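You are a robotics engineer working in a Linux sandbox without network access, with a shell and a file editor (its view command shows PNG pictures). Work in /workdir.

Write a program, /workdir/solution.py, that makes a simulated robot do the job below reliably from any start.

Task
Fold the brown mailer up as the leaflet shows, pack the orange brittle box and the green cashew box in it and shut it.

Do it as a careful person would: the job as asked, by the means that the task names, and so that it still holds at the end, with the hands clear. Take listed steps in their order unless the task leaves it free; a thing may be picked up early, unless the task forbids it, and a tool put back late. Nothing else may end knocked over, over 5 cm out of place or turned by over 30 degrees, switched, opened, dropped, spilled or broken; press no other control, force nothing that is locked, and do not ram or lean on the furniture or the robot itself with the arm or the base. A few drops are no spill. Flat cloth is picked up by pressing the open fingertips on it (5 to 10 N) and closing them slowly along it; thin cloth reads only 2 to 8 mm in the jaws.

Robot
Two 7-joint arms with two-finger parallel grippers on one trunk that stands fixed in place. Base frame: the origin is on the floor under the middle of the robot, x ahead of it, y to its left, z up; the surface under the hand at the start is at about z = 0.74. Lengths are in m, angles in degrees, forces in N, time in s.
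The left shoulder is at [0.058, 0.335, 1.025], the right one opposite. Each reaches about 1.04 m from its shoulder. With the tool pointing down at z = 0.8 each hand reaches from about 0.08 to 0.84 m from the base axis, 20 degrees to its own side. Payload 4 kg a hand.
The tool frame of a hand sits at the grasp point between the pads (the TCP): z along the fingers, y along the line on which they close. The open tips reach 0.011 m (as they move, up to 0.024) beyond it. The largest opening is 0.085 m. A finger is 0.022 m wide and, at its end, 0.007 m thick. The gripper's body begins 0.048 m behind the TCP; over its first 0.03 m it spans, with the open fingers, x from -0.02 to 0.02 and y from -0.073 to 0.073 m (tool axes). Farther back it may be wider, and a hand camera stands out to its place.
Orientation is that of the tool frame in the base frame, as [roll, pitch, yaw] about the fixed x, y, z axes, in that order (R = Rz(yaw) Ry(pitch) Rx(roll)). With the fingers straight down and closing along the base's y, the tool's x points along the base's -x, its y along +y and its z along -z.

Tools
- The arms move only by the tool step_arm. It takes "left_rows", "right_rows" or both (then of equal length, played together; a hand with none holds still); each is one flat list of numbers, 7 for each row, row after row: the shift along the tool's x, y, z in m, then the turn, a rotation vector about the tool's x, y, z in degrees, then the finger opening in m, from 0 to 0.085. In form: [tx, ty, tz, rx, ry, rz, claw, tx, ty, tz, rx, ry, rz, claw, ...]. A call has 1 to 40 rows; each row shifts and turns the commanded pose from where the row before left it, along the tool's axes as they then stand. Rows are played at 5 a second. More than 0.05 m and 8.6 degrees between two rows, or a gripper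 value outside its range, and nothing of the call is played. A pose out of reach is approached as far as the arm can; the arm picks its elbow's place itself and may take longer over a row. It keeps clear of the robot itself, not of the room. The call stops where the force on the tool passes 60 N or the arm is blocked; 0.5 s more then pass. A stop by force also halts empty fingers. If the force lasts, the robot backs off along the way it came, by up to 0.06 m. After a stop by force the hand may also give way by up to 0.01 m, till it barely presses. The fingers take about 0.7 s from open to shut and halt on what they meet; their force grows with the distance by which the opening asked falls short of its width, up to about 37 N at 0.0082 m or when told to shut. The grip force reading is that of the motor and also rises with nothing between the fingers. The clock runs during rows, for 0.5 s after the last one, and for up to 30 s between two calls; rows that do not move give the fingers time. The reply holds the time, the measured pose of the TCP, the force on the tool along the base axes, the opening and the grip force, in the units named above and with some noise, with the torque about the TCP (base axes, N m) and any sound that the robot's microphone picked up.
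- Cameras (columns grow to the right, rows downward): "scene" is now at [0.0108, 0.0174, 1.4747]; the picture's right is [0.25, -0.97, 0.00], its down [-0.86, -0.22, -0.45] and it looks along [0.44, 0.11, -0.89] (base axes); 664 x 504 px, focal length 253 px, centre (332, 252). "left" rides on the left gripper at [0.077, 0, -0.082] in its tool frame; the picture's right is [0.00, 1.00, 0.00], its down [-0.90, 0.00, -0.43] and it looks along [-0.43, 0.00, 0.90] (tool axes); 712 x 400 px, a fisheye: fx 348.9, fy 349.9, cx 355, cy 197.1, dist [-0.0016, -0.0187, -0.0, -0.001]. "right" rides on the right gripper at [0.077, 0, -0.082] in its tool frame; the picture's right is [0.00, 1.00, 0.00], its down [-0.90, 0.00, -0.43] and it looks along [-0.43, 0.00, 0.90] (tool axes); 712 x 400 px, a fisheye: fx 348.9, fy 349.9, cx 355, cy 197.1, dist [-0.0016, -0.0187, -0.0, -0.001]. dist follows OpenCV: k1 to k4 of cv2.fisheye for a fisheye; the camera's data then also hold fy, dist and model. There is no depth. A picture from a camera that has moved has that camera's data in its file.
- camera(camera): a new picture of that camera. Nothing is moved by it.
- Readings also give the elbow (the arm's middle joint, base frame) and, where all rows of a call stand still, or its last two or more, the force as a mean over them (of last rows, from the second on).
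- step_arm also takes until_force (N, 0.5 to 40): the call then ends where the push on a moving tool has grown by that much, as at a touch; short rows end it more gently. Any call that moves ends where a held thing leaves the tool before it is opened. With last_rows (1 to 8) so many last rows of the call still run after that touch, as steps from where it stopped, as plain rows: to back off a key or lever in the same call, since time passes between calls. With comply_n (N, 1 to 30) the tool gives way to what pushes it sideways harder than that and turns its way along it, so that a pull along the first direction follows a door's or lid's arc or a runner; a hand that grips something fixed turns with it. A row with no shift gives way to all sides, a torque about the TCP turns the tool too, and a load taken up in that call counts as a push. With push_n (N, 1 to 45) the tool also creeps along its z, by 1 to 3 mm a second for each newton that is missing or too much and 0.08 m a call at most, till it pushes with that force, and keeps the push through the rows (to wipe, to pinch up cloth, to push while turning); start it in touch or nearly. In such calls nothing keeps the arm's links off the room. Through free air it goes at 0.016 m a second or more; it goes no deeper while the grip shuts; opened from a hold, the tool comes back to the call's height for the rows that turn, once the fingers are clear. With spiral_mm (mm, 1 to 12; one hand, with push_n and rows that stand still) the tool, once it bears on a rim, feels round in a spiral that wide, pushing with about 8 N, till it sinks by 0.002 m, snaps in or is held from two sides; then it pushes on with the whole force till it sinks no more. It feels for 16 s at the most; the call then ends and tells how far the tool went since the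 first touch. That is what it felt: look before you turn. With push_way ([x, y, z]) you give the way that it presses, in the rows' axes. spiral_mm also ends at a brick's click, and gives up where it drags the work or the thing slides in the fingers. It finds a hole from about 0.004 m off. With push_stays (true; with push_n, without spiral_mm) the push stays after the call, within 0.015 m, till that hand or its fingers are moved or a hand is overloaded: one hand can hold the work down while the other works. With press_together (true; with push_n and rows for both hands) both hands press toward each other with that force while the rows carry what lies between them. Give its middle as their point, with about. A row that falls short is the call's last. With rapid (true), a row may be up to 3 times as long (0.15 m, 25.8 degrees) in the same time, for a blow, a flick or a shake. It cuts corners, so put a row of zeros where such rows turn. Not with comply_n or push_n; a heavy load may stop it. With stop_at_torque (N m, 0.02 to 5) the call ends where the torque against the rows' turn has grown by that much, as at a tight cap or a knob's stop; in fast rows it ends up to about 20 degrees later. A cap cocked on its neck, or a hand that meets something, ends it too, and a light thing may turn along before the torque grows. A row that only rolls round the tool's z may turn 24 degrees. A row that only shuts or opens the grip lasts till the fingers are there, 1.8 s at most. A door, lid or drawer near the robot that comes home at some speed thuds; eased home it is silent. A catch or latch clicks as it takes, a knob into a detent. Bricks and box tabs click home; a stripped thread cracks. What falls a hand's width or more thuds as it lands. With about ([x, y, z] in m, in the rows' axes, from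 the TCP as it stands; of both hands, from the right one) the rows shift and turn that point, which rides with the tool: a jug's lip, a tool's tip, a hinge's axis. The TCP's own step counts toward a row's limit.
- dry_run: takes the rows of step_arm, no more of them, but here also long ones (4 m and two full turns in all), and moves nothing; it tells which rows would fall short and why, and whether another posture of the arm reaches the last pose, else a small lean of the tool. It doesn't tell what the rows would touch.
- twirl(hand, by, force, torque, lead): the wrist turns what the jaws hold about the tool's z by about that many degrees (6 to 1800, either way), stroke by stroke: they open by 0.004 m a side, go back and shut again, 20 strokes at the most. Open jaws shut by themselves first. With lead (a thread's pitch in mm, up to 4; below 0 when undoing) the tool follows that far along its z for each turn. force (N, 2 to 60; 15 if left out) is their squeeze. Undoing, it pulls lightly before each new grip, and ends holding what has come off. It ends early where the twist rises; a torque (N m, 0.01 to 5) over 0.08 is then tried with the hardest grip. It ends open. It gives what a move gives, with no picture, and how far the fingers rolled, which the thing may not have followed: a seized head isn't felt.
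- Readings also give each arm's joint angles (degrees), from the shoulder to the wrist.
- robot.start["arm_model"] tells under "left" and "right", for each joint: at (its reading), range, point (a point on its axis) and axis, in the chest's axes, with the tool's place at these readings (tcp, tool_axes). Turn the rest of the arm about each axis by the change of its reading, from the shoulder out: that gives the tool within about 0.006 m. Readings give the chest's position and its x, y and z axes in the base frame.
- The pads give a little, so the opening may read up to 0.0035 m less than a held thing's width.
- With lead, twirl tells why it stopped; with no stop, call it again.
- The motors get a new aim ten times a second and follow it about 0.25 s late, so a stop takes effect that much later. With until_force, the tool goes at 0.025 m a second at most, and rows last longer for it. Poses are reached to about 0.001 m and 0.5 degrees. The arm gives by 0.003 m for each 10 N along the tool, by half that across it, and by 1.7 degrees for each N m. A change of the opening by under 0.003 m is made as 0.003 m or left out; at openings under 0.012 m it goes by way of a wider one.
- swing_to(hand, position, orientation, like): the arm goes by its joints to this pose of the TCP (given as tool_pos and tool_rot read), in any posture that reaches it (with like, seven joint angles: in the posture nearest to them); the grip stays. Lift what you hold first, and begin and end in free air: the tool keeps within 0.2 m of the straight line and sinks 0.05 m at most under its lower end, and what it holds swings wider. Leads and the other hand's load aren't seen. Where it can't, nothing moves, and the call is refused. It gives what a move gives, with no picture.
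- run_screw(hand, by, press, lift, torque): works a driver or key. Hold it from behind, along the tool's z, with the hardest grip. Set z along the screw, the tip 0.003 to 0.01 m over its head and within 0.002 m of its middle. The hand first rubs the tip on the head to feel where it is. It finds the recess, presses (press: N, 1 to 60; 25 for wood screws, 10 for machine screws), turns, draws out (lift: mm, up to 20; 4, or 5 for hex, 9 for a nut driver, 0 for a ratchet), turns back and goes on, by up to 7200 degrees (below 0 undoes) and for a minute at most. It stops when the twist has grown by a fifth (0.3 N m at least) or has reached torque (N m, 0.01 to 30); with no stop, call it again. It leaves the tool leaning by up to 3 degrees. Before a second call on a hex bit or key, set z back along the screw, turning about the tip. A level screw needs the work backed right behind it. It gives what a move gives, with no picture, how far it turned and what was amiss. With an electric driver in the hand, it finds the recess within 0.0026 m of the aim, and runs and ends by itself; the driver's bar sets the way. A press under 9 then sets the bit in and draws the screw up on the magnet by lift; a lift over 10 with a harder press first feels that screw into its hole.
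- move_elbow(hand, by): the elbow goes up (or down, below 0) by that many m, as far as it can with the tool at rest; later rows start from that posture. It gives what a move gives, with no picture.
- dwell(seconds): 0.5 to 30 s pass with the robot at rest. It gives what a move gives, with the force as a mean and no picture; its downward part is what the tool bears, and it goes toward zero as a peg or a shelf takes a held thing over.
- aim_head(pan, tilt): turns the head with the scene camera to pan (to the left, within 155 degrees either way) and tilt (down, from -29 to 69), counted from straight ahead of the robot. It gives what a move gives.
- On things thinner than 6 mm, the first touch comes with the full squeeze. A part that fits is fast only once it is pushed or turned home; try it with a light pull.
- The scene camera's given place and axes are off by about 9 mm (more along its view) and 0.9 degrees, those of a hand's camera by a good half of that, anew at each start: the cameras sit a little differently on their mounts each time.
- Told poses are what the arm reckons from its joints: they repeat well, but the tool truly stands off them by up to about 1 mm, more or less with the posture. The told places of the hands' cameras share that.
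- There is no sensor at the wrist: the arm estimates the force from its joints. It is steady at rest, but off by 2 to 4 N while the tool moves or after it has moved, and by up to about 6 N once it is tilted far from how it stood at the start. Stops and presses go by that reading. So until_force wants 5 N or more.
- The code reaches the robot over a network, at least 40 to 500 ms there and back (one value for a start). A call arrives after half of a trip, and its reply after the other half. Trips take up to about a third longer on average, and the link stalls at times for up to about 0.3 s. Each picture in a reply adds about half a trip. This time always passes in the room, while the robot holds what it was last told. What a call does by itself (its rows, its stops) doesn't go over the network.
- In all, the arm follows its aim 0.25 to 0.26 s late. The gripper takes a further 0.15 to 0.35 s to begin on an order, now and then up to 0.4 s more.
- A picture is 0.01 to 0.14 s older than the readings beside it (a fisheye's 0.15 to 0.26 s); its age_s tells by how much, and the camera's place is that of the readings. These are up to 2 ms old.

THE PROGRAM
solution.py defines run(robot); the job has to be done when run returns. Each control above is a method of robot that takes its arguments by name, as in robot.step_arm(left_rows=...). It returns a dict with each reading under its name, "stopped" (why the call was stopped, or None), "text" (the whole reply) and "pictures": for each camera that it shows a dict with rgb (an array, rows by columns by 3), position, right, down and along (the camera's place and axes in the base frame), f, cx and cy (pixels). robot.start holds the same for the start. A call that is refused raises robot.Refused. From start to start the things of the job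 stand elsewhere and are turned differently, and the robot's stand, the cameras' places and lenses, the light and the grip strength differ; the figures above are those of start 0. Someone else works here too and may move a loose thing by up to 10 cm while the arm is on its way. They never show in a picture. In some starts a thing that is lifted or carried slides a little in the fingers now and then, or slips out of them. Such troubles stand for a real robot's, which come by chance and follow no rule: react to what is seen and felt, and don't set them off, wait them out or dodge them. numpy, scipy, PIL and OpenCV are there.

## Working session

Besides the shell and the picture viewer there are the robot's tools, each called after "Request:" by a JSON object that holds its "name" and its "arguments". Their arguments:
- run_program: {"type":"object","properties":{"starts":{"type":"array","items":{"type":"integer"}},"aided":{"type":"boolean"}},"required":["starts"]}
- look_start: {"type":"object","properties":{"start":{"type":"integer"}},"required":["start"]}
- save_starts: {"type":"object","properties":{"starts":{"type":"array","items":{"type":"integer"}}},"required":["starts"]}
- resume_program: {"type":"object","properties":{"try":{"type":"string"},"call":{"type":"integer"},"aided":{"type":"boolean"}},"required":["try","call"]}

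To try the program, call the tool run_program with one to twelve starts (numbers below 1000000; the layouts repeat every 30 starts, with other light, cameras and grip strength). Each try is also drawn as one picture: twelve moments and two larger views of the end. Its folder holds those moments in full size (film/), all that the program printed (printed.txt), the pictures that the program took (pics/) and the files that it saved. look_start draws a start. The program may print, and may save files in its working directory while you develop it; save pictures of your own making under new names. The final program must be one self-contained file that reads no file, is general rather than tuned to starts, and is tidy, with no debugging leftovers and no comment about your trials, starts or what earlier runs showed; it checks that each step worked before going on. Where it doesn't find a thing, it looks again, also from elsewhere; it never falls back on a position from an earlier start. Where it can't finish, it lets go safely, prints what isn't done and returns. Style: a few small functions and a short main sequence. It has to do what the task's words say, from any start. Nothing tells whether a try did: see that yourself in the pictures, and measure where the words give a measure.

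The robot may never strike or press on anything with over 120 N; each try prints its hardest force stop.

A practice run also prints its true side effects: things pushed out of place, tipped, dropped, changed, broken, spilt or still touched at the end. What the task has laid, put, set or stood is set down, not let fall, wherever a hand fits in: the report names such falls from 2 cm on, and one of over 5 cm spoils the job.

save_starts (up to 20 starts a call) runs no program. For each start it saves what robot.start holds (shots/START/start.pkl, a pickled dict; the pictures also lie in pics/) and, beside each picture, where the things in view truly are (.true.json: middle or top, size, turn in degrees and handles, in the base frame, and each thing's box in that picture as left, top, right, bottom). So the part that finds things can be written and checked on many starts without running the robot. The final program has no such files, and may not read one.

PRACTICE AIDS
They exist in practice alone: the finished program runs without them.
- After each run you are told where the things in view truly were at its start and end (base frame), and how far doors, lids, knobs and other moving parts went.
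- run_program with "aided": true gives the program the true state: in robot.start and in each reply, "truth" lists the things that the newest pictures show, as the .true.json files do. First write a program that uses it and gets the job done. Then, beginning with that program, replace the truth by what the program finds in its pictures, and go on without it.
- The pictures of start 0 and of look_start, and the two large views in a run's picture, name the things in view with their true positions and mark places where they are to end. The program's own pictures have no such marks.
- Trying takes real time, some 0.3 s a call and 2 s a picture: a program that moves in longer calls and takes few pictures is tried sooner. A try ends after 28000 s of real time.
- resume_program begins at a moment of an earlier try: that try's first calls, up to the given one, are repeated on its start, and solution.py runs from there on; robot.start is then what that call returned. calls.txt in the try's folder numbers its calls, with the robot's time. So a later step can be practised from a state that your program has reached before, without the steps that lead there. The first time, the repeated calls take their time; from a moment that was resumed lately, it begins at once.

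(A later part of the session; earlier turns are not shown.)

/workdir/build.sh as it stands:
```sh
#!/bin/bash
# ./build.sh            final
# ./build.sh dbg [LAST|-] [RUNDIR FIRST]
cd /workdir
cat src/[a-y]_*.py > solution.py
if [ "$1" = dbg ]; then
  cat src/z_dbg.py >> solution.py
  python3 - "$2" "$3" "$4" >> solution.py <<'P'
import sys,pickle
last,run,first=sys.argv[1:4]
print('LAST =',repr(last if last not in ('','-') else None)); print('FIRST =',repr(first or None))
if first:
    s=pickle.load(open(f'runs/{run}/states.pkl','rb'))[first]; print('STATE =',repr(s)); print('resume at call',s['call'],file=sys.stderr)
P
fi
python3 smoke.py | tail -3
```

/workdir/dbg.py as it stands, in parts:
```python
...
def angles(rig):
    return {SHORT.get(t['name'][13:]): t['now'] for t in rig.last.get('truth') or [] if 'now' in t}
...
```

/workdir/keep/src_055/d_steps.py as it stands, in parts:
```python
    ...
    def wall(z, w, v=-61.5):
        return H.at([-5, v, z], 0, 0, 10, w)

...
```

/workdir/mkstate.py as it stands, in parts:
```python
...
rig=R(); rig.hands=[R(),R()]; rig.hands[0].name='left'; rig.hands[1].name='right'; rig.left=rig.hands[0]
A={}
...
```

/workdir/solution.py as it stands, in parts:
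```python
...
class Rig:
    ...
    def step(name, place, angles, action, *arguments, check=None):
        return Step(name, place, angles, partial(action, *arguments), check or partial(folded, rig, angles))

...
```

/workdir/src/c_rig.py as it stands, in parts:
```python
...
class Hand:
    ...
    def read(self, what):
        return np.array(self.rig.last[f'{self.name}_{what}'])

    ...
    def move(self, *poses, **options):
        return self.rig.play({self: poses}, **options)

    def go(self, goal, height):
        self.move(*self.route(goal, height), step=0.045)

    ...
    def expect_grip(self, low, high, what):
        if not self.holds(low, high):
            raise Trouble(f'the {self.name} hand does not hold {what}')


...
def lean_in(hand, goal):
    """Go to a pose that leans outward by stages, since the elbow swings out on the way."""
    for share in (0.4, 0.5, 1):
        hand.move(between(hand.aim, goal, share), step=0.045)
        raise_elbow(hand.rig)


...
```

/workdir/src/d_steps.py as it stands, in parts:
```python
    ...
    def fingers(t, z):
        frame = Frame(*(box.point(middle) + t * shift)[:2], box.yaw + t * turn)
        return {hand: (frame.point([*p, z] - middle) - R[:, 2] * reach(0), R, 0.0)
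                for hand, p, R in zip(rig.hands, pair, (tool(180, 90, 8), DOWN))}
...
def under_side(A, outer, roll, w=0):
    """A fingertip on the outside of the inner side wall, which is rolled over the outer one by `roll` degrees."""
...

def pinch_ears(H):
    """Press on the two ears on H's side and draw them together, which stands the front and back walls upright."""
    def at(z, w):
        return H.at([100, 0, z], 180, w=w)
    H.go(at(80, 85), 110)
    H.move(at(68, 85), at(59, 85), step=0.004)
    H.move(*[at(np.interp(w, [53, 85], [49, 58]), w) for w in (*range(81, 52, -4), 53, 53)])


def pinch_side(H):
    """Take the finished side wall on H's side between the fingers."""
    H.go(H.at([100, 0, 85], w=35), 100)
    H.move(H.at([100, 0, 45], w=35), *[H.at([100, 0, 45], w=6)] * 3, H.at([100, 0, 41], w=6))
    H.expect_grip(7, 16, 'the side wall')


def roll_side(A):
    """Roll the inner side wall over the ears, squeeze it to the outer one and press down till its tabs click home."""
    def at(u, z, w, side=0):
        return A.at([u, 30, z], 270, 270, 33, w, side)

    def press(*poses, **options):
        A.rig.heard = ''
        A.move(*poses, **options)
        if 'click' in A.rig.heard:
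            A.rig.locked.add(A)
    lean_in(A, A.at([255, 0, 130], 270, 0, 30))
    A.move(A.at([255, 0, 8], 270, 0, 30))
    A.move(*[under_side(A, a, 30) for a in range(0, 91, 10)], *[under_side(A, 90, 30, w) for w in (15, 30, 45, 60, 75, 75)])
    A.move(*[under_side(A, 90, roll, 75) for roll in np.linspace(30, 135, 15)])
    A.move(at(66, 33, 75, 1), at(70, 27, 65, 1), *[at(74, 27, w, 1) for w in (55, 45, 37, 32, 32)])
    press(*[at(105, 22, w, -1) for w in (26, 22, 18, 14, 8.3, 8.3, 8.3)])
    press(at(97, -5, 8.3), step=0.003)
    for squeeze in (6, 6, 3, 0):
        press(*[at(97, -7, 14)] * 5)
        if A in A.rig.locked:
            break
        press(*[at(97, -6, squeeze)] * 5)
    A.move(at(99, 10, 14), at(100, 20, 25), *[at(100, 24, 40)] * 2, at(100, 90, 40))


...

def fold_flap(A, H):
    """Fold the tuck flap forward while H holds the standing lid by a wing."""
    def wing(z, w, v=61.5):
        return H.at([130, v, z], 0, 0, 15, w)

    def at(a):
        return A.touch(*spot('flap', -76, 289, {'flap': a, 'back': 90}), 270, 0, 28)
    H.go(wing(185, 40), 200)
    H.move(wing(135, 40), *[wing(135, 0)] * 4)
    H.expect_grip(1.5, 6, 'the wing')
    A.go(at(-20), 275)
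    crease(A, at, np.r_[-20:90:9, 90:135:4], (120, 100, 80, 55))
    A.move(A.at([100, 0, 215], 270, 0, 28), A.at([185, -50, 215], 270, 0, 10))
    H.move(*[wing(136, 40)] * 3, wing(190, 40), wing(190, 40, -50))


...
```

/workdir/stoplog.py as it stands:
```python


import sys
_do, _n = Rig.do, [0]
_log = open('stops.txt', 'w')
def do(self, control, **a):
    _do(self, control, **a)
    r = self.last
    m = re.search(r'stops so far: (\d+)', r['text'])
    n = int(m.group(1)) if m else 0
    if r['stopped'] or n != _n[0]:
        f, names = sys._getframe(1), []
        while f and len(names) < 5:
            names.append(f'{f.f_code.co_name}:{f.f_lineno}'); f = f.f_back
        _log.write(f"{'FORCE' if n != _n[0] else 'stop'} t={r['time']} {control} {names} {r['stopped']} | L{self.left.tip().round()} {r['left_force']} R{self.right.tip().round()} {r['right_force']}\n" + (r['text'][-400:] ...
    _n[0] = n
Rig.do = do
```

```bash
cd /workdir
python3 - <<'E'
p='src/d_steps.py'; s=open(p).read()
old=s[s.index('def pinch_ears('):s.index('def fold_flap(')]
new='''def pinch_ears(H):
    """Draw the two ears on H's side together, which stands the front and back walls upright. Gives H's way off them."""
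    def at(z, w, v=0):
        return H.at([100, v, z], 180, w=w)
    H.go(at(80, 85), 110)
    H.move(at(68, 85), at(59, 85), step=0.004)
    H.move(*[at(np.interp(w, [53, 85], [49, 58]), w) for w in (*range(81, 52, -4), 53, 53)])
    return at(64, 53, -4), at(90, 53, -15)


def pinch_side(H):
    """Take the finished side wall on H's side between the fingers. Gives H's way off it."""
    def at(z, w):
        return H.at([100, 0, z], w=w)
    H.go(at(85, 35), 100)
    H.move(at(45, 35), *[at(45, 6)] * 3, at(41, 6))
    H.expect_grip(7, 16, 'the side wall')
    return *[at(46, 35)] * 3, at(85, 35)


def astride(A, u, z, w, side=0):
    """The fingers on both sides of the double wall, leaning so that the palm can press on its top."""
    return A.at([u, 30, z], 270, 270, 33, w, side)


def roll_side(A):
    """Roll the inner side wall over the ears, squeeze it to the outer one and bring the palm down on both."""
    at = partial(astride, A)
    lean_in(A, A.at([255, 0, 130], 270, 0, 30))
    A.move(A.at([255, 0, 8], 270, 0, 30))
    A.move(*[under_side(A, a, 30) for a in range(0, 91, 10)], *[under_side(A, 90, 30, w) for w in (15, 30, 45, 60, 75, 75)])
    A.move(*[under_side(A, 90, roll, 75) for roll in np.linspace(30, 135, 15)])
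    A.move(at(66, 33, 75, 1), at(70, 27, 65, 1), *[at(74, 27, w, 1) for w in (55, 45, 37, 32, 32)])
    A.rig.heard = ''
    A.move(*[at(105, 22, w, -1) for w in (26, 22, 18, 14, 8.3, 8.3, 8.3)])
    A.move(at(97, -5, 8.3), step=0.003)


def seat_side(A, *squeezes):
    """Keep pressing, and ease and renew the squeeze till the wall's tabs click into their slots."""
    for squeeze in squeezes:
        A.move(*[astride(A, 97, -7, 14)] * 5)
        if 'click' in A.rig.heard:
            return A.rig.locked.add(A)
        A.move(*[astride(A, 97, -6, squeeze)] * 5)


def fold_side(A, H):
    """Fold the double wall on A's side; H steadies the other side by its ears or, once that is done, by its wall."""
    way_off = pinch_ears(H) if A.name == 'right' else pinch_side(H)
    roll_side(A)
    seat_side(A, 6)
    H.move(*way_off)  # walls that are drawn in too far would jam the inner wall
    if A not in A.rig.locked:
        seat_side(A, 6, 3, 0, 6)
    A.move(*[astride(A, *p) for p in [(99, 10, 14), (100, 20, 25), (100, 24, 40), (100, 24, 40), (100, 90, 40)]])


'''
s=s.replace(old,new); open(p,'w').write(s)
E
cat smoke.py | head -40; ./build.sh dbg 'left side lifted' 070_start142 'right side wall'
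```

```text
"""Run solution.py against a fake robot that shows the pictures of a saved start."""
import os,sys,pickle,runpy,numpy as np
from scipy.spatial.transform import Rotation as Rot
st=pickle.load(open('/workdir/shots/2/start.pkl','rb'))
os.makedirs('/tmp/sm',exist_ok=True); os.chdir('/tmp/sm')
G=runpy.run_path('/workdir/solution.py')['run'].__globals__
class Fake:
    class Refused(Exception): pass
    def __init__(s):
        s.pose={h:(np.array(st[h+'_tool_pos']),Rot.from_euler('xyz',st[h+'_tool_rot'],degrees=True).as_matrix(),0.0) for h in ('left','right')}; s.start=s.reply(); s.n=0
    def reply(s):
        r={'stopped':None,'text':'','heard':'click','pictures':st['pictures']}
        for h,(p,R,w) in s.pose.items(): r.update({h+'_tool_pos':p,h+'_tool_rot':Rot.from_matrix(R).as_euler('xyz',degrees=True),h+'_width':w,h+'_elbow':[0,0,0],h+'_force':[0,0,0],h+'_joint angles':[0]*7})
        return r
    def step_arm(s,left_rows=None,right_rows=None,**k):
        s.n+=1
        for h,x in (('left',left_rows),('right',right_rows)):
            for x in np.reshape(x or [],(-1,7)):
                p,R,_=s.pose[h]; assert np.linalg.norm(x[:3])<=0.05 and np.linalg.norm(x[3:6])<=8.6
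                s.pose[h]=p+R@x[:3],R@Rot.from_rotvec(x[3:6],degrees=True).as_matrix(),x[6]
        return s.reply()
    def __getattr__(s,n): return lambda **k: s.reply()
class Everything:
    pass
G['Hand'].holds=lambda *a:True
real=G['find_mailer']; count=[0]
def find_mailer(rig,views,guesses):
    count[0]+=1
    if count[0]<2: return real(rig,views,guesses)
    import inspect
    f=[x.frame.f_locals['place'] for x in inspect.stack(0) if x.function=='bring']
    return 1,(f[0] if f else rig.box),guesses[0]
G['find_mailer']=find_mailer
cal=G['calibrate']
def calibrate(rig): cal(rig); rig.calibrated=True
G['calibrate']=calibrate
pk=G['pack']; G['pack']=lambda r,c: (pk(r,c),r.packed.update({c:-40}))
r=Fake(); G['run'](r); print('smoke ok',r.n)
smoke ok 17resume at call 170
```

```bash
cd /workdir && sed -i 's/seat_side(A, 6, 3, 0, 6)/seat_side(A, 6, 3, 0, 14)/' src/d_steps.py && ./build.sh && cat stoplog.py >> solution.py && cat >> solution.py <<'E'
_seat = seat_side
def seat_side(A, *s):
    t = A.rig.last['time']; _seat(A, *s); _log.write(f"seat {A.name} {s} {A.rig.last['time'] - t:.1f}s locked={A in A.rig.locked} heard={A.rig.heard!r}\n"); _log.flush()
_attempt = attempt
def attempt(rig, step):
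    ok = _attempt(rig, step)
    if not ok or 'side wall' in step.name: _log.write(f"{'ok' if ok else 'FAILED'} {step.name} t={rig.last['time']} box={rig.box.o[:2].round(3)} {rig.box.yaw:.1f} " + ' '.join(f'{k}={v:.0f}' for k, v in rig.angles.items() if k in step.angles) + '\n'); _log.flush()
    return ok
E
python3 -m py_compile solution.py && cp -r src keep/src_075 && echo ok
```

```text
The mailer is folded, packed and shut.
smoke ok 194
ok
```

Request:
{"name": "run_program", "arguments": {"starts": [142,139,140,141,145,146,147,148,149,134], "aided": false}}

```text
start 142: the program ran to its end; ended at 918 s after 348 calls; force stops 0; side effects: none; picture: runs/075_start142/film.png
truly, at the start (base frame, m): brown mailer middle [0.516, -0.159, 0.741], turned 18.0 degrees; orange brittle box middle [0.336, 0.266, 0.749], turned 96.0 degrees; brown mailer inside top [0.515, -0.155, 0.743], turned 18.0 degrees; green cashew box middle [0.57, 0.163, 0.75], turned -101.0 degrees; brown mailer front wall middle [0.545, -0.247, 0.741], turned to 0.0 degrees (shut 90.0, open 0.0); brown mailer left front ear middle [0.424, -0.286, 0.741], turned to -0.0 degrees (shut 90.0, open 0.0); brown mailer left outer wall middle [0.388, -0.201, 0.741], turned to 0.0 degrees (shut 90.0, open 0.0); brown mailer tuck flap middle [0.431, 0.1, 0.741], turned to -0.0 degrees (shut 90.0, open 0.0); brown mailer left wall top middle [0.355, -0.212, 0.741], turned to 0.0 degrees (shut 90.0, open 0.0); brown mailer back wall middle [0.487, -0.07, 0.741], turned to -0.0 degrees (shut 90.0, open 0.0); brown mailer left inner wall middle [0.322, -0.223, 0.741], turned to 0.0 degrees (shut 90.0, open 0.0); brown mailer left back ear middle [0.366, -0.112, 0.741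], turned to 0.0 degrees (shut 90.0, open 0.0); brown mailer lid middle [0.458, 0.016, 0.741], turned to -0.0 degrees (shut 90.0, open 0.0); brown mailer right front ear middle [0.666, -0.206, 0.741], turned to -0.0 degrees (shut 90.0, open 0.0); brown mailer right outer wall middle [0.644, -0.117, 0.741], turned to 0.0 degrees (shut 90.0, open 0.0); brown mailer right lid wing middle [0.568, 0.053, 0.741], turned to 0.0 degrees (shut 90.0, open 0.0)
truly, at the end (base frame, m): brown mailer left wall top middle [0.438, -0.123, 0.804], turned to 90.8 degrees (shut 90.0, open 0.0); brown mailer right wall top middle [0.439, -0.323, 0.805], turned to 90.3 degrees (shut 90.0, open 0.0); brown mailer left outer wall middle [0.438, -0.12, 0.773], turned to 89.6 degrees (shut 90.0, open 0.0); brown mailer left lid wing middle [0.438, -0.132, 0.779], turned to 91.8 degrees (shut 90.0, open 0.0); brown mailer right outer wall middle [0.439, -0.327, 0.773], turned to 89.6 degrees (shut 90.0, open 0.0); brown mailer left inner wall middle [0.438, -0.127, 0.773], turned to 88.5 degrees (shut 90.0, open 0.0); brown mailer right lid wing middle [0.439, -0.315, 0.779], turned to 90.3 degrees (shut 90.0, open 0.0); brown mailer right inner wall middle [0.439, -0.319, 0.773], turned to 89.0 degrees (shut 90.0, open 0.0); brown mailer lid middle [0.439, -0.223, 0.802], turned to 91.0 degrees (shut 90.0, open 0.0); brown mailer front wall middle [0.377, -0.223, 0.773], turned to 89.2 degrees (shut 90.0, open 0.0); brown mailer tuck flap middle [0.38, -0.223, 0.772], turned to 88.6 degrees (shut 90.0, open 0.0); brown mailer back wall middle [0.499, -0.223, 0.773], turned to 91.2 degrees (shut 90.0, open 0.0); leaflet middle [0.734, 0.27, 0.873], turned -90.0 degrees
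truly, parts that move: brown mailer front wall turns from 90 (shut) to 0 (open) degrees: 0 at the start, -0.1 to 137.6 on the way, 89.2 at the end; brown mailer left front ear turns from 90 (shut) to 0 (open) degrees: -0 at the start, -5.7 to 150.4 on the way, 89.5 at the end; brown mailer left outer wall turns from 90 (shut) to 0 (open) degrees: 0 at the start, -0.1 to 90.5 on the way, 89.6 at the end; brown mailer tuck flap turns from 90 (shut) to 0 (open) degrees: -0 at the start, -0 to 132 on the way, 88.6 at the end; brown mailer left wall top turns from 90 (shut) to 0 (open) degrees: 0 at the start, 0 to 92.4 on the way, 90.8 at the end; brown mailer back wall turns from 90 (shut) to 0 (open) degrees: -0 at the start, -0.1 to 138.4 on the way, 91.2 at the end; brown mailer left inner wall turns from 90 (shut) to 0 (open) degrees: 0 at the start, 0 to 135 on the way, 88.5 at the end; brown mailer left back ear turns from 90 (shut) to 0 (open) degrees: 0 at the start, -5.8 to 146.2 on the way, 89.6 at the end
The mailer is folded, packed and shut.

start 139: the program ran to its end; ended at 803 s after 301 calls; force stops 0; side effects: none; picture: runs/075_start139/film.png
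truly, at the start (base frame, m): brown mailer middle [0.379, -0.045, 0.741], turned -113.0 degrees; orange brittle box middle [0.348, 0.278, 0.749], turned 73.0 degrees; brown mailer inside top [0.383, -0.047, 0.743], turned -113.0 degrees; green cashew box middle [0.467, 0.283, 0.75], turned 159.0 degrees; leaflet middle [0.664, 0.306, 0.873], turned -90.0 degrees; brown mailer front wall middle [0.294, -0.008, 0.741], turned to 0.0 degrees (shut 90.0, open 0.0); brown mailer back wall middle [0.465, -0.082, 0.741], turned to -0.0 degrees (shut 90.0, open 0.0); brown mailer right outer wall middle [0.326, -0.169, 0.741], turned to 0.0 degrees (shut 90.0, open 0.0); brown mailer left outer wall middle [0.433, 0.079, 0.741], turned to 0.0 degrees (shut 90.0, open 0.0); brown mailer right front ear middle [0.245, -0.126, 0.741], turned to -0.0 degrees (shut 90.0, open 0.0); brown mailer left front ear middle [0.346, 0.108, 0.741], turned to -0.0 degrees (shut 90.0, open 0.0); brown mailer right back ear middle [0.413, -0.199, 0.741], turned to 0.0 degrees (shut 90.0, open 0.0); brown mailer left back ear middle [0.514, 0.035, 0.741], turned to 0.0 degrees (shut 90.0, open 0.0); brown mailer right wall top middle [0.312, -0.201, 0.741], turned to 0.0 degrees (shut 90.0, open 0.0); brown mailer left wall top middle [0.447, 0.111, 0.741], turned to 0.0 degrees (shut 90.0, open 0.0); brown mailer lid middle [0.549, -0.118, 0.741], turned to -0.0 degrees (shut 90.0, open 0.0)
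truly, at the end (base frame, m): brown mailer left wall top middle [0.431, -0.121, 0.804], turned to 90.5 degrees (shut 90.0, open 0.0); brown mailer right wall top middle [0.435, -0.322, 0.804], turned to 90.6 degrees (shut 90.0, open 0.0); brown mailer left outer wall middle [0.431, -0.118, 0.773], turned to 89.6 degrees (shut 90.0, open 0.0); brown mailer left lid wing middle [0.432, -0.13, 0.779], turned to 90.1 degrees (shut 90.0, open 0.0); brown mailer right outer wall middle [0.435, -0.325, 0.773], turned to 89.6 degrees (shut 90.0, open 0.0); brown mailer left inner wall middle [0.431, -0.125, 0.773], turned to 88.9 degrees (shut 90.0, open 0.0); brown mailer right lid wing middle [0.435, -0.313, 0.779], turned to 92.3 degrees (shut 90.0, open 0.0); brown mailer right inner wall middle [0.435, -0.318, 0.773], turned to 88.8 degrees (shut 90.0, open 0.0); brown mailer lid middle [0.433, -0.222, 0.802], turned to 91.0 degrees (shut 90.0, open 0.0); brown mailer front wall middle [0.371, -0.223, 0.773], turned to 89.2 degrees (shut 90.0, open 0.0); brown mailer tuck flap middle [0.374, -0.223, 0.772], turned to 88.6 degrees (shut 90.0, open 0.0); brown mailer back wall middle [0.494, -0.221, 0.773], turned to 91.2 degrees (shut 90.0, open 0.0); leaflet middle [0.664, 0.306, 0.873], turned -90.0 degrees
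truly, parts that move: brown mailer front wall turns from 90 (shut) to 0 (open) degrees: 0 at the start, 0 to 137 on the way, 89.2 at the end; brown mailer back wall turns from 90 (shut) to 0 (open) degrees: -0 at the start, -0 to 139.1 on the way, 91.2 at the end; brown mailer right outer wall turns from 90 (shut) to 0 (open) degrees: 0 at the start, -4.2 to 90.5 on the way, 89.6 at the end; brown mailer left outer wall turns from 90 (shut) to 0 (open) degrees: 0 at the start, 0 to 90.4 on the way, 89.6 at the end; brown mailer right front ear turns from 90 (shut) to 0 (open) degrees: -0 at the start, -4.7 to 154 on the way, 89.6 at the end; brown mailer left front ear turns from 90 (shut) to 0 (open) degrees: -0 at the start, -4.6 to 150.3 on the way, 89.5 at the end; brown mailer right back ear turns from 90 (shut) to 0 (open) degrees: 0 at the start, -7.6 to 146.6 on the way, 89.6 at the end; brown mailer left back ear turns from 90 (shut) to 0 (open) degrees: 0 at the start, -6.8 to 145.2 on the way, 89.6 at the end
The mailer is folded, packed and shut.

start 140: the program ran to its end; ended at 734 s after 310 calls; force stops 0; side effects: none; picture: runs/075_start140/film.png
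truly, at the start (base frame, m): brown mailer middle [0.446, -0.065, 0.741], turned -95.0 degrees; orange brittle box middle [0.608, 0.258, 0.749], turned 172.0 degrees; brown mailer inside top [0.45, -0.066, 0.743], turned -95.0 degrees; green cashew box middle [0.468, 0.327, 0.75], turned -175.0 degrees; brown mailer back wall middle [0.539, -0.073, 0.741], turned to -0.0 degrees (shut 90.0, open 0.0); brown mailer right back ear middle [0.526, -0.2, 0.741], turned to 0.0 degrees (shut 90.0, open 0.0); brown mailer lid middle [0.63, -0.081, 0.741], turned to -0.0 degrees (shut 90.0, open 0.0); brown mailer right lid wing middle [0.62, -0.196, 0.741], turned to 0.0 degrees (shut 90.0, open 0.0); brown mailer right outer wall middle [0.434, -0.2, 0.741], turned to 0.0 degrees (shut 90.0, open 0.0); brown mailer right wall top middle [0.431, -0.234, 0.741], turned to 0.0 degrees (shut 90.0, open 0.0); brown mailer left back ear middle [0.548, 0.054, 0.741], turned to 0.0 degrees (shut 90.0, open 0.0); brown mailer left lid wing middle [0.641, 0.033, 0.741], turned to 0.0 degrees (shut 90.0, open 0.0); brown mailer right inner wall middle [0.428, -0.269, 0.741], turned to 0.0 degrees (shut 90.0, open 0.0); brown mailer front wall middle [0.353, -0.057, 0.741], turned to 0.0 degrees (shut 90.0, open 0.0); brown mailer tuck flap middle [0.717, -0.089, 0.741], turned to -0.0 degrees (shut 90.0, open 0.0); brown mailer left outer wall middle [0.458, 0.069, 0.741], turned to 0.0 degrees (shut 90.0, open 0.0)
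truly, at the end (base frame, m): brown mailer left wall top middle [0.43, -0.122, 0.804], turned to 93.2 degrees (shut 90.0, open 0.0); brown mailer right wall top middle [0.441, -0.322, 0.804], turned to 90.9 degrees (shut 90.0, open 0.0); brown mailer left outer wall middle [0.43, -0.119, 0.773], turned to 89.6 degrees (shut 90.0, open 0.0); brown mailer left lid wing middle [0.431, -0.131, 0.779], turned to 92.2 degrees (shut 90.0, open 0.0); brown mailer left inner wall middle [0.431, -0.126, 0.773], turned to 86.2 degrees (shut 90.0, open 0.0); brown mailer right outer wall middle [0.441, -0.326, 0.773], turned to 89.6 degrees (shut 90.0, open 0.0); brown mailer right lid wing middle [0.44, -0.314, 0.779], turned to 91.1 degrees (shut 90.0, open 0.0); brown mailer right inner wall middle [0.44, -0.319, 0.773], turned to 88.5 degrees (shut 90.0, open 0.0); brown mailer lid middle [0.436, -0.222, 0.802], turned to 91.0 degrees (shut 90.0, open 0.0); brown mailer front wall middle [0.374, -0.226, 0.773], turned to 89.2 degrees (shut 90.0, open 0.0); brown mailer tuck flap middle [0.377, -0.225, 0.772], turned to 88.6 degrees (shut 90.0, open 0.0); brown mailer back wall middle [0.496, -0.219, 0.773], turned to 91.2 degrees (shut 90.0, open 0.0)
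truly, parts that move: brown mailer back wall turns from 90 (shut) to 0 (open) degrees: -0 at the start, -0 to 139.7 on the way, 91.2 at the end; brown mailer right back ear turns from 90 (shut) to 0 (open) degrees: 0 at the start, -9.6 to 147.8 on the way, 89.6 at the end; brown mailer lid turns from 90 (shut) to 0 (open) degrees: -0 at the start, -5.6 to 91 on the way, 91 at the end; brown mailer right lid wing turns from 90 (shut) to 0 (open) degrees: 0 at the start, 0 to 154.3 on the way, 91.1 at the end; brown mailer right outer wall turns from 90 (shut) to 0 (open) degrees: 0 at the start, 0 to 90.4 on the way, 89.6 at the end; brown mailer right wall top turns from 90 (shut) to 0 (open) degrees: 0 at the start, -0.1 to 94.2 on the way, 90.9 at the end; brown mailer left back ear turns from 90 (shut) to 0 (open) degrees: 0 at the start, -7.9 to 146.9 on the way, 89.6 at the end; brown mailer left lid wing turns from 90 (shut) to 0 (open) degrees: 0 at the start, -0.9 to 156.2 on the way, 92.2 at the end
green box: the left hand does not hold the green box any more
The mailer is folded, packed and shut.

start 141: the program ran to its end; ended at 787 s after 296 calls; force stops 0; side effects: none; picture: runs/075_start141/film.png
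truly, at the start (base frame, m): brown mailer middle [0.391, -0.115, 0.741], turned -84.0 degrees; orange brittle box middle [0.285, 0.25, 0.749], turned 22.0 degrees; brown mailer inside top [0.395, -0.114, 0.743], turned -84.0 degrees; green cashew box middle [0.415, 0.282, 0.75], turned -168.0 degrees; leaflet middle [0.629, 0.301, 0.873], turned -98.0 degrees; brown mailer back wall middle [0.484, -0.106, 0.741], turned to -0.0 degrees (shut 90.0, open 0.0); brown mailer lid middle [0.575, -0.097, 0.741], turned to -0.0 degrees (shut 90.0, open 0.0); brown mailer right back ear middle [0.495, -0.232, 0.741], turned to 0.0 degrees (shut 90.0, open 0.0); brown mailer right lid wing middle [0.587, -0.211, 0.741], turned to 0.0 degrees (shut 90.0, open 0.0); brown mailer right outer wall middle [0.405, -0.249, 0.741], turned to 0.0 degrees (shut 90.0, open 0.0); brown mailer tuck flap middle [0.662, -0.088, 0.741], turned to -0.0 degrees (shut 90.0, open 0.0); brown mailer right wall top middle [0.408, -0.284, 0.741], turned to 0.0 degrees (shut 90.0, open 0.0); brown mailer left lid wing middle [0.565, 0.018, 0.741], turned to 0.0 degrees (shut 90.0, open 0.0); brown mailer left back ear middle [0.47, 0.021, 0.741], turned to 0.0 degrees (shut 90.0, open 0.0); brown mailer right inner wall middle [0.412, -0.318, 0.741], turned to 0.0 degrees (shut 90.0, open 0.0); brown mailer left outer wall middle [0.378, 0.02, 0.741], turned to 0.0 degrees (shut 90.0, open 0.0)
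truly, at the end (base frame, m): brown mailer left wall top middle [0.437, -0.122, 0.805], turned to 90.4 degrees (shut 90.0, open 0.0); brown mailer right wall top middle [0.429, -0.323, 0.804], turned to 91.1 degrees (shut 90.0, open 0.0); brown mailer left outer wall middle [0.437, -0.119, 0.773], turned to 89.6 degrees (shut 90.0, open 0.0); brown mailer right outer wall middle [0.429, -0.326, 0.773], turned to 89.6 degrees (shut 90.0, open 0.0); brown mailer left lid wing middle [0.437, -0.131, 0.779], turned to 90.4 degrees (shut 90.0, open 0.0); brown mailer left inner wall middle [0.437, -0.126, 0.773], turned to 88.9 degrees (shut 90.0, open 0.0); brown mailer right lid wing middle [0.43, -0.314, 0.779], turned to 91.5 degrees (shut 90.0, open 0.0); brown mailer right inner wall middle [0.429, -0.319, 0.773], turned to 88.2 degrees (shut 90.0, open 0.0); brown mailer lid middle [0.433, -0.223, 0.802], turned to 91.0 degrees (shut 90.0, open 0.0); brown mailer front wall middle [0.371, -0.22, 0.773], turned to 89.2 degrees (shut 90.0, open 0.0); brown mailer tuck flap middle [0.374, -0.22, 0.772], turned to 88.6 degrees (shut 90.0, open 0.0); brown mailer back wall middle [0.494, -0.225, 0.773], turned to 91.2 degrees (shut 90.0, open 0.0); leaflet middle [0.629, 0.301, 0.873], turned -98.0 degrees
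truly, parts that move: brown mailer back wall turns from 90 (shut) to 0 (open) degrees: -0 at the start, -0 to 138.7 on the way, 91.2 at the end; brown mailer lid turns from 90 (shut) to 0 (open) degrees: -0 at the start, -6.3 to 91 on the way, 91 at the end; brown mailer right back ear turns from 90 (shut) to 0 (open) degrees: 0 at the start, -6.8 to 146.9 on the way, 89.6 at the end; brown mailer right lid wing turns from 90 (shut) to 0 (open) degrees: 0 at the start, 0 to 155.2 on the way, 91.5 at the end; brown mailer right outer wall turns from 90 (shut) to 0 (open) degrees: 0 at the start, -3.9 to 90.4 on the way, 89.6 at the end; brown mailer tuck flap turns from 90 (shut) to 0 (open) degrees: -0 at the start, -0 to 132.6 on the way, 88.6 at the end; brown mailer right wall top turns from 90 (shut) to 0 (open) degrees: 0 at the start, -0.2 to 94.2 on the way, 91.1 at the end; brown mailer left lid wing turns from 90 (shut) to 0 (open) degrees: 0 at the start, -0.6 to 152 on the way, 90.4 at the end
The mailer is folded, packed and shut.

start 145: the program ran to its end; ended at 742 s after 302 calls; force stops 1, the hardest at 60 N; side effects: none; picture: runs/075_start145/film.png
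truly, at the start (base frame, m): brown mailer middle [0.461, -0.058, 0.741], turned -84.0 degrees; orange brittle box middle [0.376, 0.356, 0.749], turned 136.0 degrees; brown mailer inside top [0.465, -0.057, 0.743], turned -84.0 degrees; green cashew box middle [0.51, 0.39, 0.75], turned -80.0 degrees; leaflet middle [0.702, 0.359, 0.873], turned -92.0 degrees; brown mailer front wall middle [0.369, -0.067, 0.741], turned to 0.0 degrees (shut 90.0, open 0.0); brown mailer left front ear middle [0.357, 0.06, 0.741], turned to -0.0 degrees (shut 90.0, open 0.0); brown mailer left outer wall middle [0.447, 0.077, 0.741], turned to 0.0 degrees (shut 90.0, open 0.0); brown mailer right front ear middle [0.383, -0.194, 0.741], turned to -0.0 degrees (shut 90.0, open 0.0); brown mailer left wall top middle [0.443, 0.111, 0.741], turned to 0.0 degrees (shut 90.0, open 0.0); brown mailer right outer wall middle [0.475, -0.192, 0.741], turned to 0.0 degrees (shut 90.0, open 0.0); brown mailer back wall middle [0.554, -0.048, 0.741], turned to -0.0 degrees (shut 90.0, open 0.0); brown mailer left inner wall middle [0.44, 0.145, 0.741], turned to 0.0 degrees (shut 90.0, open 0.0); brown mailer left back ear middle [0.539, 0.078, 0.741], turned to 0.0 degrees (shut 90.0, open 0.0); brown mailer right wall top middle [0.478, -0.227, 0.741], turned to 0.0 degrees (shut 90.0, open 0.0); brown mailer right back ear middle [0.565, -0.175, 0.741], turned to 0.0 degrees (shut 90.0, open 0.0)
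truly, at the end (base frame, m): brown mailer left wall top middle [0.436, -0.121, 0.805], turned to 90.3 degrees (shut 90.0, open 0.0); brown mailer right wall top middle [0.442, -0.321, 0.804], turned to 91.1 degrees (shut 90.0, open 0.0); brown mailer left outer wall middle [0.436, -0.118, 0.773], turned to 89.6 degrees (shut 90.0, open 0.0); brown mailer left lid wing middle [0.437, -0.13, 0.779], turned to 91.3 degrees (shut 90.0, open 0.0); brown mailer left inner wall middle [0.436, -0.125, 0.773], turned to 89.1 degrees (shut 90.0, open 0.0); brown mailer right outer wall middle [0.442, -0.325, 0.773], turned to 89.6 degrees (shut 90.0, open 0.0); brown mailer right lid wing middle [0.442, -0.314, 0.779], turned to 89.1 degrees (shut 90.0, open 0.0); brown mailer right inner wall middle [0.442, -0.318, 0.773], turned to 88.3 degrees (shut 90.0, open 0.0); brown mailer lid middle [0.439, -0.221, 0.802], turned to 91.0 degrees (shut 90.0, open 0.0); brown mailer front wall middle [0.377, -0.223, 0.773], turned to 89.2 degrees (shut 90.0, open 0.0); brown mailer tuck flap middle [0.38, -0.223, 0.772], turned to 88.6 degrees (shut 90.0, open 0.0); brown mailer back wall middle [0.5, -0.22, 0.773], turned to 91.2 degrees (shut 90.0, open 0.0)
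truly, parts that move: brown mailer front wall turns from 90 (shut) to 0 (open) degrees: 0 at the start, 0 to 135.9 on the way, 89.2 at the end; brown mailer left front ear turns from 90 (shut) to 0 (open) degrees: -0 at the start, -2.9 to 150 on the way, 89.5 at the end; brown mailer left outer wall turns from 90 (shut) to 0 (open) degrees: 0 at the start, -0.1 to 90.5 on the way, 89.6 at the end; brown mailer right front ear turns from 90 (shut) to 0 (open) degrees: -0 at the start, -2.6 to 150.5 on the way, 89.6 at the end; brown mailer left wall top turns from 90 (shut) to 0 (open) degrees: 0 at the start, 0 to 91.8 on the way, 90.3 at the end; brown mailer right outer wall turns from 90 (shut) to 0 (open) degrees: 0 at the start, -4.1 to 90.4 on the way, 89.6 at the end; brown mailer back wall turns from 90 (shut) to 0 (open) degrees: -0 at the start, -0 to 138.6 on the way, 91.2 at the end; brown mailer left inner wall turns from 90 (shut) to 0 (open) degrees: 0 at the start, -0.1 to 135.4 on the way, 89.1 at the end
The mailer is folded, packed and shut.

start 146: the program ran to its end; ended at 860 s after 303 calls; force stops 0; side effects: none; picture: runs/075_start146/film.png
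truly, at the start (base frame, m): brown mailer middle [0.496, -0.098, 0.741], turned -97.0 degrees; orange brittle box middle [0.403, 0.232, 0.749], turned -147.0 degrees; brown mailer inside top [0.5, -0.098, 0.743], turned -97.0 degrees; green cashew box middle [0.328, 0.079, 0.75], turned 74.0 degrees; brown mailer right outer wall middle [0.479, -0.231, 0.741], turned to 0.0 degrees (shut 90.0, open 0.0); brown mailer right wall top middle [0.474, -0.266, 0.741], turned to 0.0 degrees (shut 90.0, open 0.0); brown mailer right back ear middle [0.571, -0.236, 0.741], turned to 0.0 degrees (shut 90.0, open 0.0); brown mailer right inner wall middle [0.47, -0.3, 0.741], turned to 0.0 degrees (shut 90.0, open 0.0); brown mailer right front ear middle [0.389, -0.212, 0.741], turned to -0.0 degrees (shut 90.0, open 0.0); brown mailer back wall middle [0.588, -0.11, 0.741], turned to -0.0 degrees (shut 90.0, open 0.0); brown mailer front wall middle [0.404, -0.086, 0.741], turned to 0.0 degrees (shut 90.0, open 0.0); brown mailer right lid wing middle [0.665, -0.236, 0.741], turned to 0.0 degrees (shut 90.0, open 0.0); brown mailer lid middle [0.679, -0.121, 0.741], turned to -0.0 degrees (shut 90.0, open 0.0); leaflet middle [0.725, 0.272, 0.873], turned -90.0 degrees; brown mailer left outer wall middle [0.513, 0.036, 0.741], turned to 0.0 degrees (shut 90.0, open 0.0); brown mailer left back ear middle [0.603, 0.017, 0.741], turned to 0.0 degrees (shut 90.0, open 0.0)
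truly, at the end (base frame, m): brown mailer left wall top middle [0.44, -0.126, 0.804], turned to 92.6 degrees (shut 90.0, open 0.0); brown mailer right wall top middle [0.441, -0.326, 0.804], turned to 90.5 degrees (shut 90.0, open 0.0); brown mailer left outer wall middle [0.44, -0.122, 0.773], turned to 89.6 degrees (shut 90.0, open 0.0); brown mailer right outer wall middle [0.441, -0.33, 0.773], turned to 89.6 degrees (shut 90.0, open 0.0); brown mailer left lid wing middle [0.44, -0.134, 0.779], turned to 89.3 degrees (shut 90.0, open 0.0); brown mailer left inner wall middle [0.44, -0.13, 0.773], turned to 86.8 degrees (shut 90.0, open 0.0); brown mailer right lid wing middle [0.441, -0.317, 0.779], turned to 92.0 degrees (shut 90.0, open 0.0); brown mailer right inner wall middle [0.441, -0.322, 0.773], turned to 88.9 degrees (shut 90.0, open 0.0); brown mailer lid middle [0.441, -0.226, 0.802], turned to 90.9 degrees (shut 90.0, open 0.0); brown mailer front wall middle [0.379, -0.226, 0.773], turned to 89.2 degrees (shut 90.0, open 0.0); brown mailer tuck flap middle [0.382, -0.226, 0.772], turned to 88.7 degrees (shut 90.0, open 0.0); brown mailer back wall middle [0.502, -0.226, 0.773], turned to 91.1 degrees (shut 90.0, open 0.0); leaflet middle [0.725, 0.272, 0.873], turned -90.0 degrees
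truly, parts that move: brown mailer right outer wall turns from 90 (shut) to 0 (open) degrees: 0 at the start, -3.4 to 90.5 on the way, 89.6 at the end; brown mailer right wall top turns from 90 (shut) to 0 (open) degrees: 0 at the start, -0.1 to 94.1 on the way, 90.5 at the end; brown mailer right back ear turns from 90 (shut) to 0 (open) degrees: 0 at the start, -3.9 to 144.8 on the way, 89.6 at the end; brown mailer right inner wall turns from 90 (shut) to 0 (open) degrees: 0 at the start, 0 to 136.5 on the way, 88.9 at the end; brown mailer right front ear turns from 90 (shut) to 0 (open) degrees: -0 at the start, -3.4 to 151.6 on the way, 89.6 at the end; brown mailer back wall turns from 90 (shut) to 0 (open) degrees: -0 at the start, -0 to 137.2 on the way, 91.1 at the end; brown mailer front wall turns from 90 (shut) to 0 (open) degrees: 0 at the start, 0 to 136.3 on the way, 89.2 at the end; brown mailer right lid wing turns from 90 (shut) to 0 (open) degrees: 0 at the start, 0 to 155.7 on the way, 92 at the end
The mailer is folded, packed and shut.

start 147: the program ran to its end; ended at 722 s after 295 calls; force stops 0; side effects: none; picture: runs/075_start147/film.png
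truly, at the start (base frame, m): brown mailer middle [0.396, -0.061, 0.741], turned -109.0 degrees; orange brittle box middle [0.301, 0.207, 0.749], turned -33.0 degrees; brown mailer inside top [0.4, -0.062, 0.743], turned -109.0 degrees; green cashew box middle [0.513, 0.31, 0.75], turned -116.0 degrees; leaflet middle [0.674, 0.28, 0.873], turned -91.0 degrees; brown mailer back wall middle [0.484, -0.091, 0.741], turned to -0.0 degrees (shut 90.0, open 0.0); brown mailer left back ear middle [0.524, 0.03, 0.741], turned to 0.0 degrees (shut 90.0, open 0.0); brown mailer lid middle [0.571, -0.121, 0.741], turned to -0.0 degrees (shut 90.0, open 0.0); brown mailer left outer wall middle [0.44, 0.067, 0.741], turned to 0.0 degrees (shut 90.0, open 0.0); brown mailer right back ear middle [0.442, -0.211, 0.741], turned to 0.0 degrees (shut 90.0, open 0.0); brown mailer front wall middle [0.309, -0.03, 0.741], turned to 0.0 degrees (shut 90.0, open 0.0); brown mailer right outer wall middle [0.352, -0.188, 0.741], turned to 0.0 degrees (shut 90.0, open 0.0); brown mailer left lid wing middle [0.609, -0.012, 0.741], turned to 0.0 degrees (shut 90.0, open 0.0); brown mailer left wall top middle [0.452, 0.1, 0.741], turned to 0.0 degrees (shut 90.0, open 0.0); brown mailer right lid wing middle [0.534, -0.23, 0.741], turned to 0.0 degrees (shut 90.0, open 0.0); brown mailer left front ear middle [0.351, 0.09, 0.741], turned to -0.0 degrees (shut 90.0, open 0.0)
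truly, at the end (base frame, m): brown mailer left wall top middle [0.44, -0.123, 0.805], turned to 90.2 degrees (shut 90.0, open 0.0); brown mailer right wall top middle [0.435, -0.323, 0.804], turned to 91.1 degrees (shut 90.0, open 0.0); brown mailer left outer wall middle [0.44, -0.12, 0.773], turned to 89.6 degrees (shut 90.0, open 0.0); brown mailer right outer wall middle [0.435, -0.327, 0.773], turned to 89.6 degrees (shut 90.0, open 0.0); brown mailer left lid wing middle [0.44, -0.132, 0.779], turned to 90.9 degrees (shut 90.0, open 0.0); brown mailer left inner wall middle [0.44, -0.127, 0.773], turned to 89.1 degrees (shut 90.0, open 0.0); brown mailer right lid wing middle [0.435, -0.315, 0.779], turned to 91.2 degrees (shut 90.0, open 0.0); brown mailer right inner wall middle [0.435, -0.32, 0.773], turned to 88.2 degrees (shut 90.0, open 0.0); brown mailer lid middle [0.438, -0.223, 0.802], turned to 91.0 degrees (shut 90.0, open 0.0); brown mailer front wall middle [0.375, -0.222, 0.773], turned to 89.2 degrees (shut 90.0, open 0.0); brown mailer tuck flap middle [0.378, -0.222, 0.772], turned to 88.6 degrees (shut 90.0, open 0.0); brown mailer back wall middle [0.498, -0.225, 0.773], turned to 91.2 degrees (shut 90.0, open 0.0); leaflet middle [0.674, 0.28, 0.873], turned -91.0 degrees
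truly, parts that move: brown mailer back wall turns from 90 (shut) to 0 (open) degrees: -0 at the start, -0 to 139.3 on the way, 91.2 at the end; brown mailer left back ear turns from 90 (shut) to 0 (open) degrees: 0 at the start, -6.9 to 146.8 on the way, 89.6 at the end; brown mailer lid turns from 90 (shut) to 0 (open) degrees: -0 at the start, -5.9 to 91.1 on the way, 91 at the end; brown mailer left outer wall turns from 90 (shut) to 0 (open) degrees: 0 at the start, -0.1 to 90.5 on the way, 89.6 at the end; brown mailer right back ear turns from 90 (shut) to 0 (open) degrees: 0 at the start, -8.4 to 146.7 on the way, 89.6 at the end; brown mailer front wall turns from 90 (shut) to 0 (open) degrees: 0 at the start, 0 to 137.7 on the way, 89.2 at the end; brown mailer right outer wall turns from 90 (shut) to 0 (open) degrees: 0 at the start, -4.1 to 90.5 on the way, 89.6 at the end; brown mailer left lid wing turns from 90 (shut) to 0 (open) degrees: 0 at the start, -0.4 to 153.1 on the way, 90.9 at the end
The mailer is folded, packed and shut.

start 148: the program ran to its end; ended at 732 s after 302 calls; force stops 0; side effects: none; picture: runs/075_start148/film.png
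truly, at the start (base frame, m): brown mailer middle [0.34, -0.126, 0.741], turned -106.0 degrees; orange brittle box middle [0.352, 0.246, 0.749], turned -84.0 degrees; brown mailer inside top [0.344, -0.127, 0.743], turned -106.0 degrees; green cashew box middle [0.453, 0.195, 0.75], turned 153.0 degrees; leaflet middle [0.679, 0.276, 0.873], turned -91.0 degrees; brown mailer lid middle [0.518, -0.176, 0.741], turned to -0.0 degrees (shut 90.0, open 0.0); brown mailer back wall middle [0.43, -0.151, 0.741], turned to -0.0 degrees (shut 90.0, open 0.0); brown mailer tuck flap middle [0.602, -0.2, 0.741], turned to -0.0 degrees (shut 90.0, open 0.0); brown mailer right lid wing middle [0.487, -0.287, 0.741], turned to 0.0 degrees (shut 90.0, open 0.0); brown mailer left lid wing middle [0.55, -0.065, 0.741], turned to 0.0 degrees (shut 90.0, open 0.0); brown mailer right back ear middle [0.394, -0.273, 0.741], turned to 0.0 degrees (shut 90.0, open 0.0); brown mailer left back ear middle [0.463, -0.028, 0.741], turned to 0.0 degrees (shut 90.0, open 0.0); brown mailer right outer wall middle [0.303, -0.256, 0.741], turned to 0.0 degrees (shut 90.0, open 0.0); brown mailer left outer wall middle [0.377, 0.004, 0.741], turned to 0.0 degrees (shut 90.0, open 0.0); brown mailer right wall top middle [0.294, -0.289, 0.741], turned to 0.0 degrees (shut 90.0, open 0.0); brown mailer left wall top middle [0.386, 0.038, 0.741], turned to 0.0 degrees (shut 90.0, open 0.0)
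truly, at the end (base frame, m): brown mailer left wall top middle [0.436, -0.124, 0.804], turned to 92.5 degrees (shut 90.0, open 0.0); brown mailer right wall top middle [0.431, -0.325, 0.804], turned to 91.1 degrees (shut 90.0, open 0.0); brown mailer left outer wall middle [0.436, -0.121, 0.773], turned to 89.6 degrees (shut 90.0, open 0.0); brown mailer right outer wall middle [0.431, -0.328, 0.773], turned to 89.6 degrees (shut 90.0, open 0.0); brown mailer left lid wing middle [0.436, -0.133, 0.779], turned to 91.3 degrees (shut 90.0, open 0.0); brown mailer right lid wing middle [0.432, -0.316, 0.779], turned to 92.6 degrees (shut 90.0, open 0.0); brown mailer left inner wall middle [0.436, -0.128, 0.773], turned to 86.8 degrees (shut 90.0, open 0.0); brown mailer right inner wall middle [0.431, -0.321, 0.773], turned to 88.3 degrees (shut 90.0, open 0.0); brown mailer lid middle [0.434, -0.225, 0.802], turned to 91.2 degrees (shut 90.0, open 0.0); brown mailer front wall middle [0.372, -0.223, 0.773], turned to 89.3 degrees (shut 90.0, open 0.0); brown mailer tuck flap middle [0.375, -0.223, 0.772], turned to 88.4 degrees (shut 90.0, open 0.0); brown mailer back wall middle [0.494, -0.226, 0.773], turned to 91.1 degrees (shut 90.0, open 0.0); leaflet middle [0.679, 0.276, 0.873], turned -91.0 degrees
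truly, parts that move: brown mailer lid turns from 90 (shut) to 0 (open) degrees: -0 at the start, -3.2 to 91.2 on the way, 91.2 at the end; brown mailer back wall turns from 90 (shut) to 0 (open) degrees: -0 at the start, -0 to 138.1 on the way, 91.1 at the end; brown mailer tuck flap turns from 90 (shut) to 0 (open) degrees: -0 at the start, -0 to 129.7 on the way, 88.4 at the end; brown mailer right lid wing turns from 90 (shut) to 0 (open) degrees: 0 at the start, 0 to 156.6 on the way, 92.6 at the end; brown mailer left lid wing turns from 90 (shut) to 0 (open) degrees: 0 at the start, -0.7 to 154.3 on the way, 91.3 at the end; brown mailer right back ear turns from 90 (shut) to 0 (open) degrees: 0 at the start, -5.7 to 145.4 on the way, 89.6 at the end; brown mailer left back ear turns from 90 (shut) to 0 (open) degrees: 0 at the start, -5.4 to 147.8 on the way, 89.6 at the end; brown mailer right outer wall turns from 90 (shut) to 0 (open) degrees: 0 at the start, -3.9 to 90.4 on the way, 89.6 at the end
The mailer is folded, packed and shut.

start 149: the program ran to its end; ended at 720 s after 302 calls; force stops 0; side effects: none; picture: runs/075_start149/film.png
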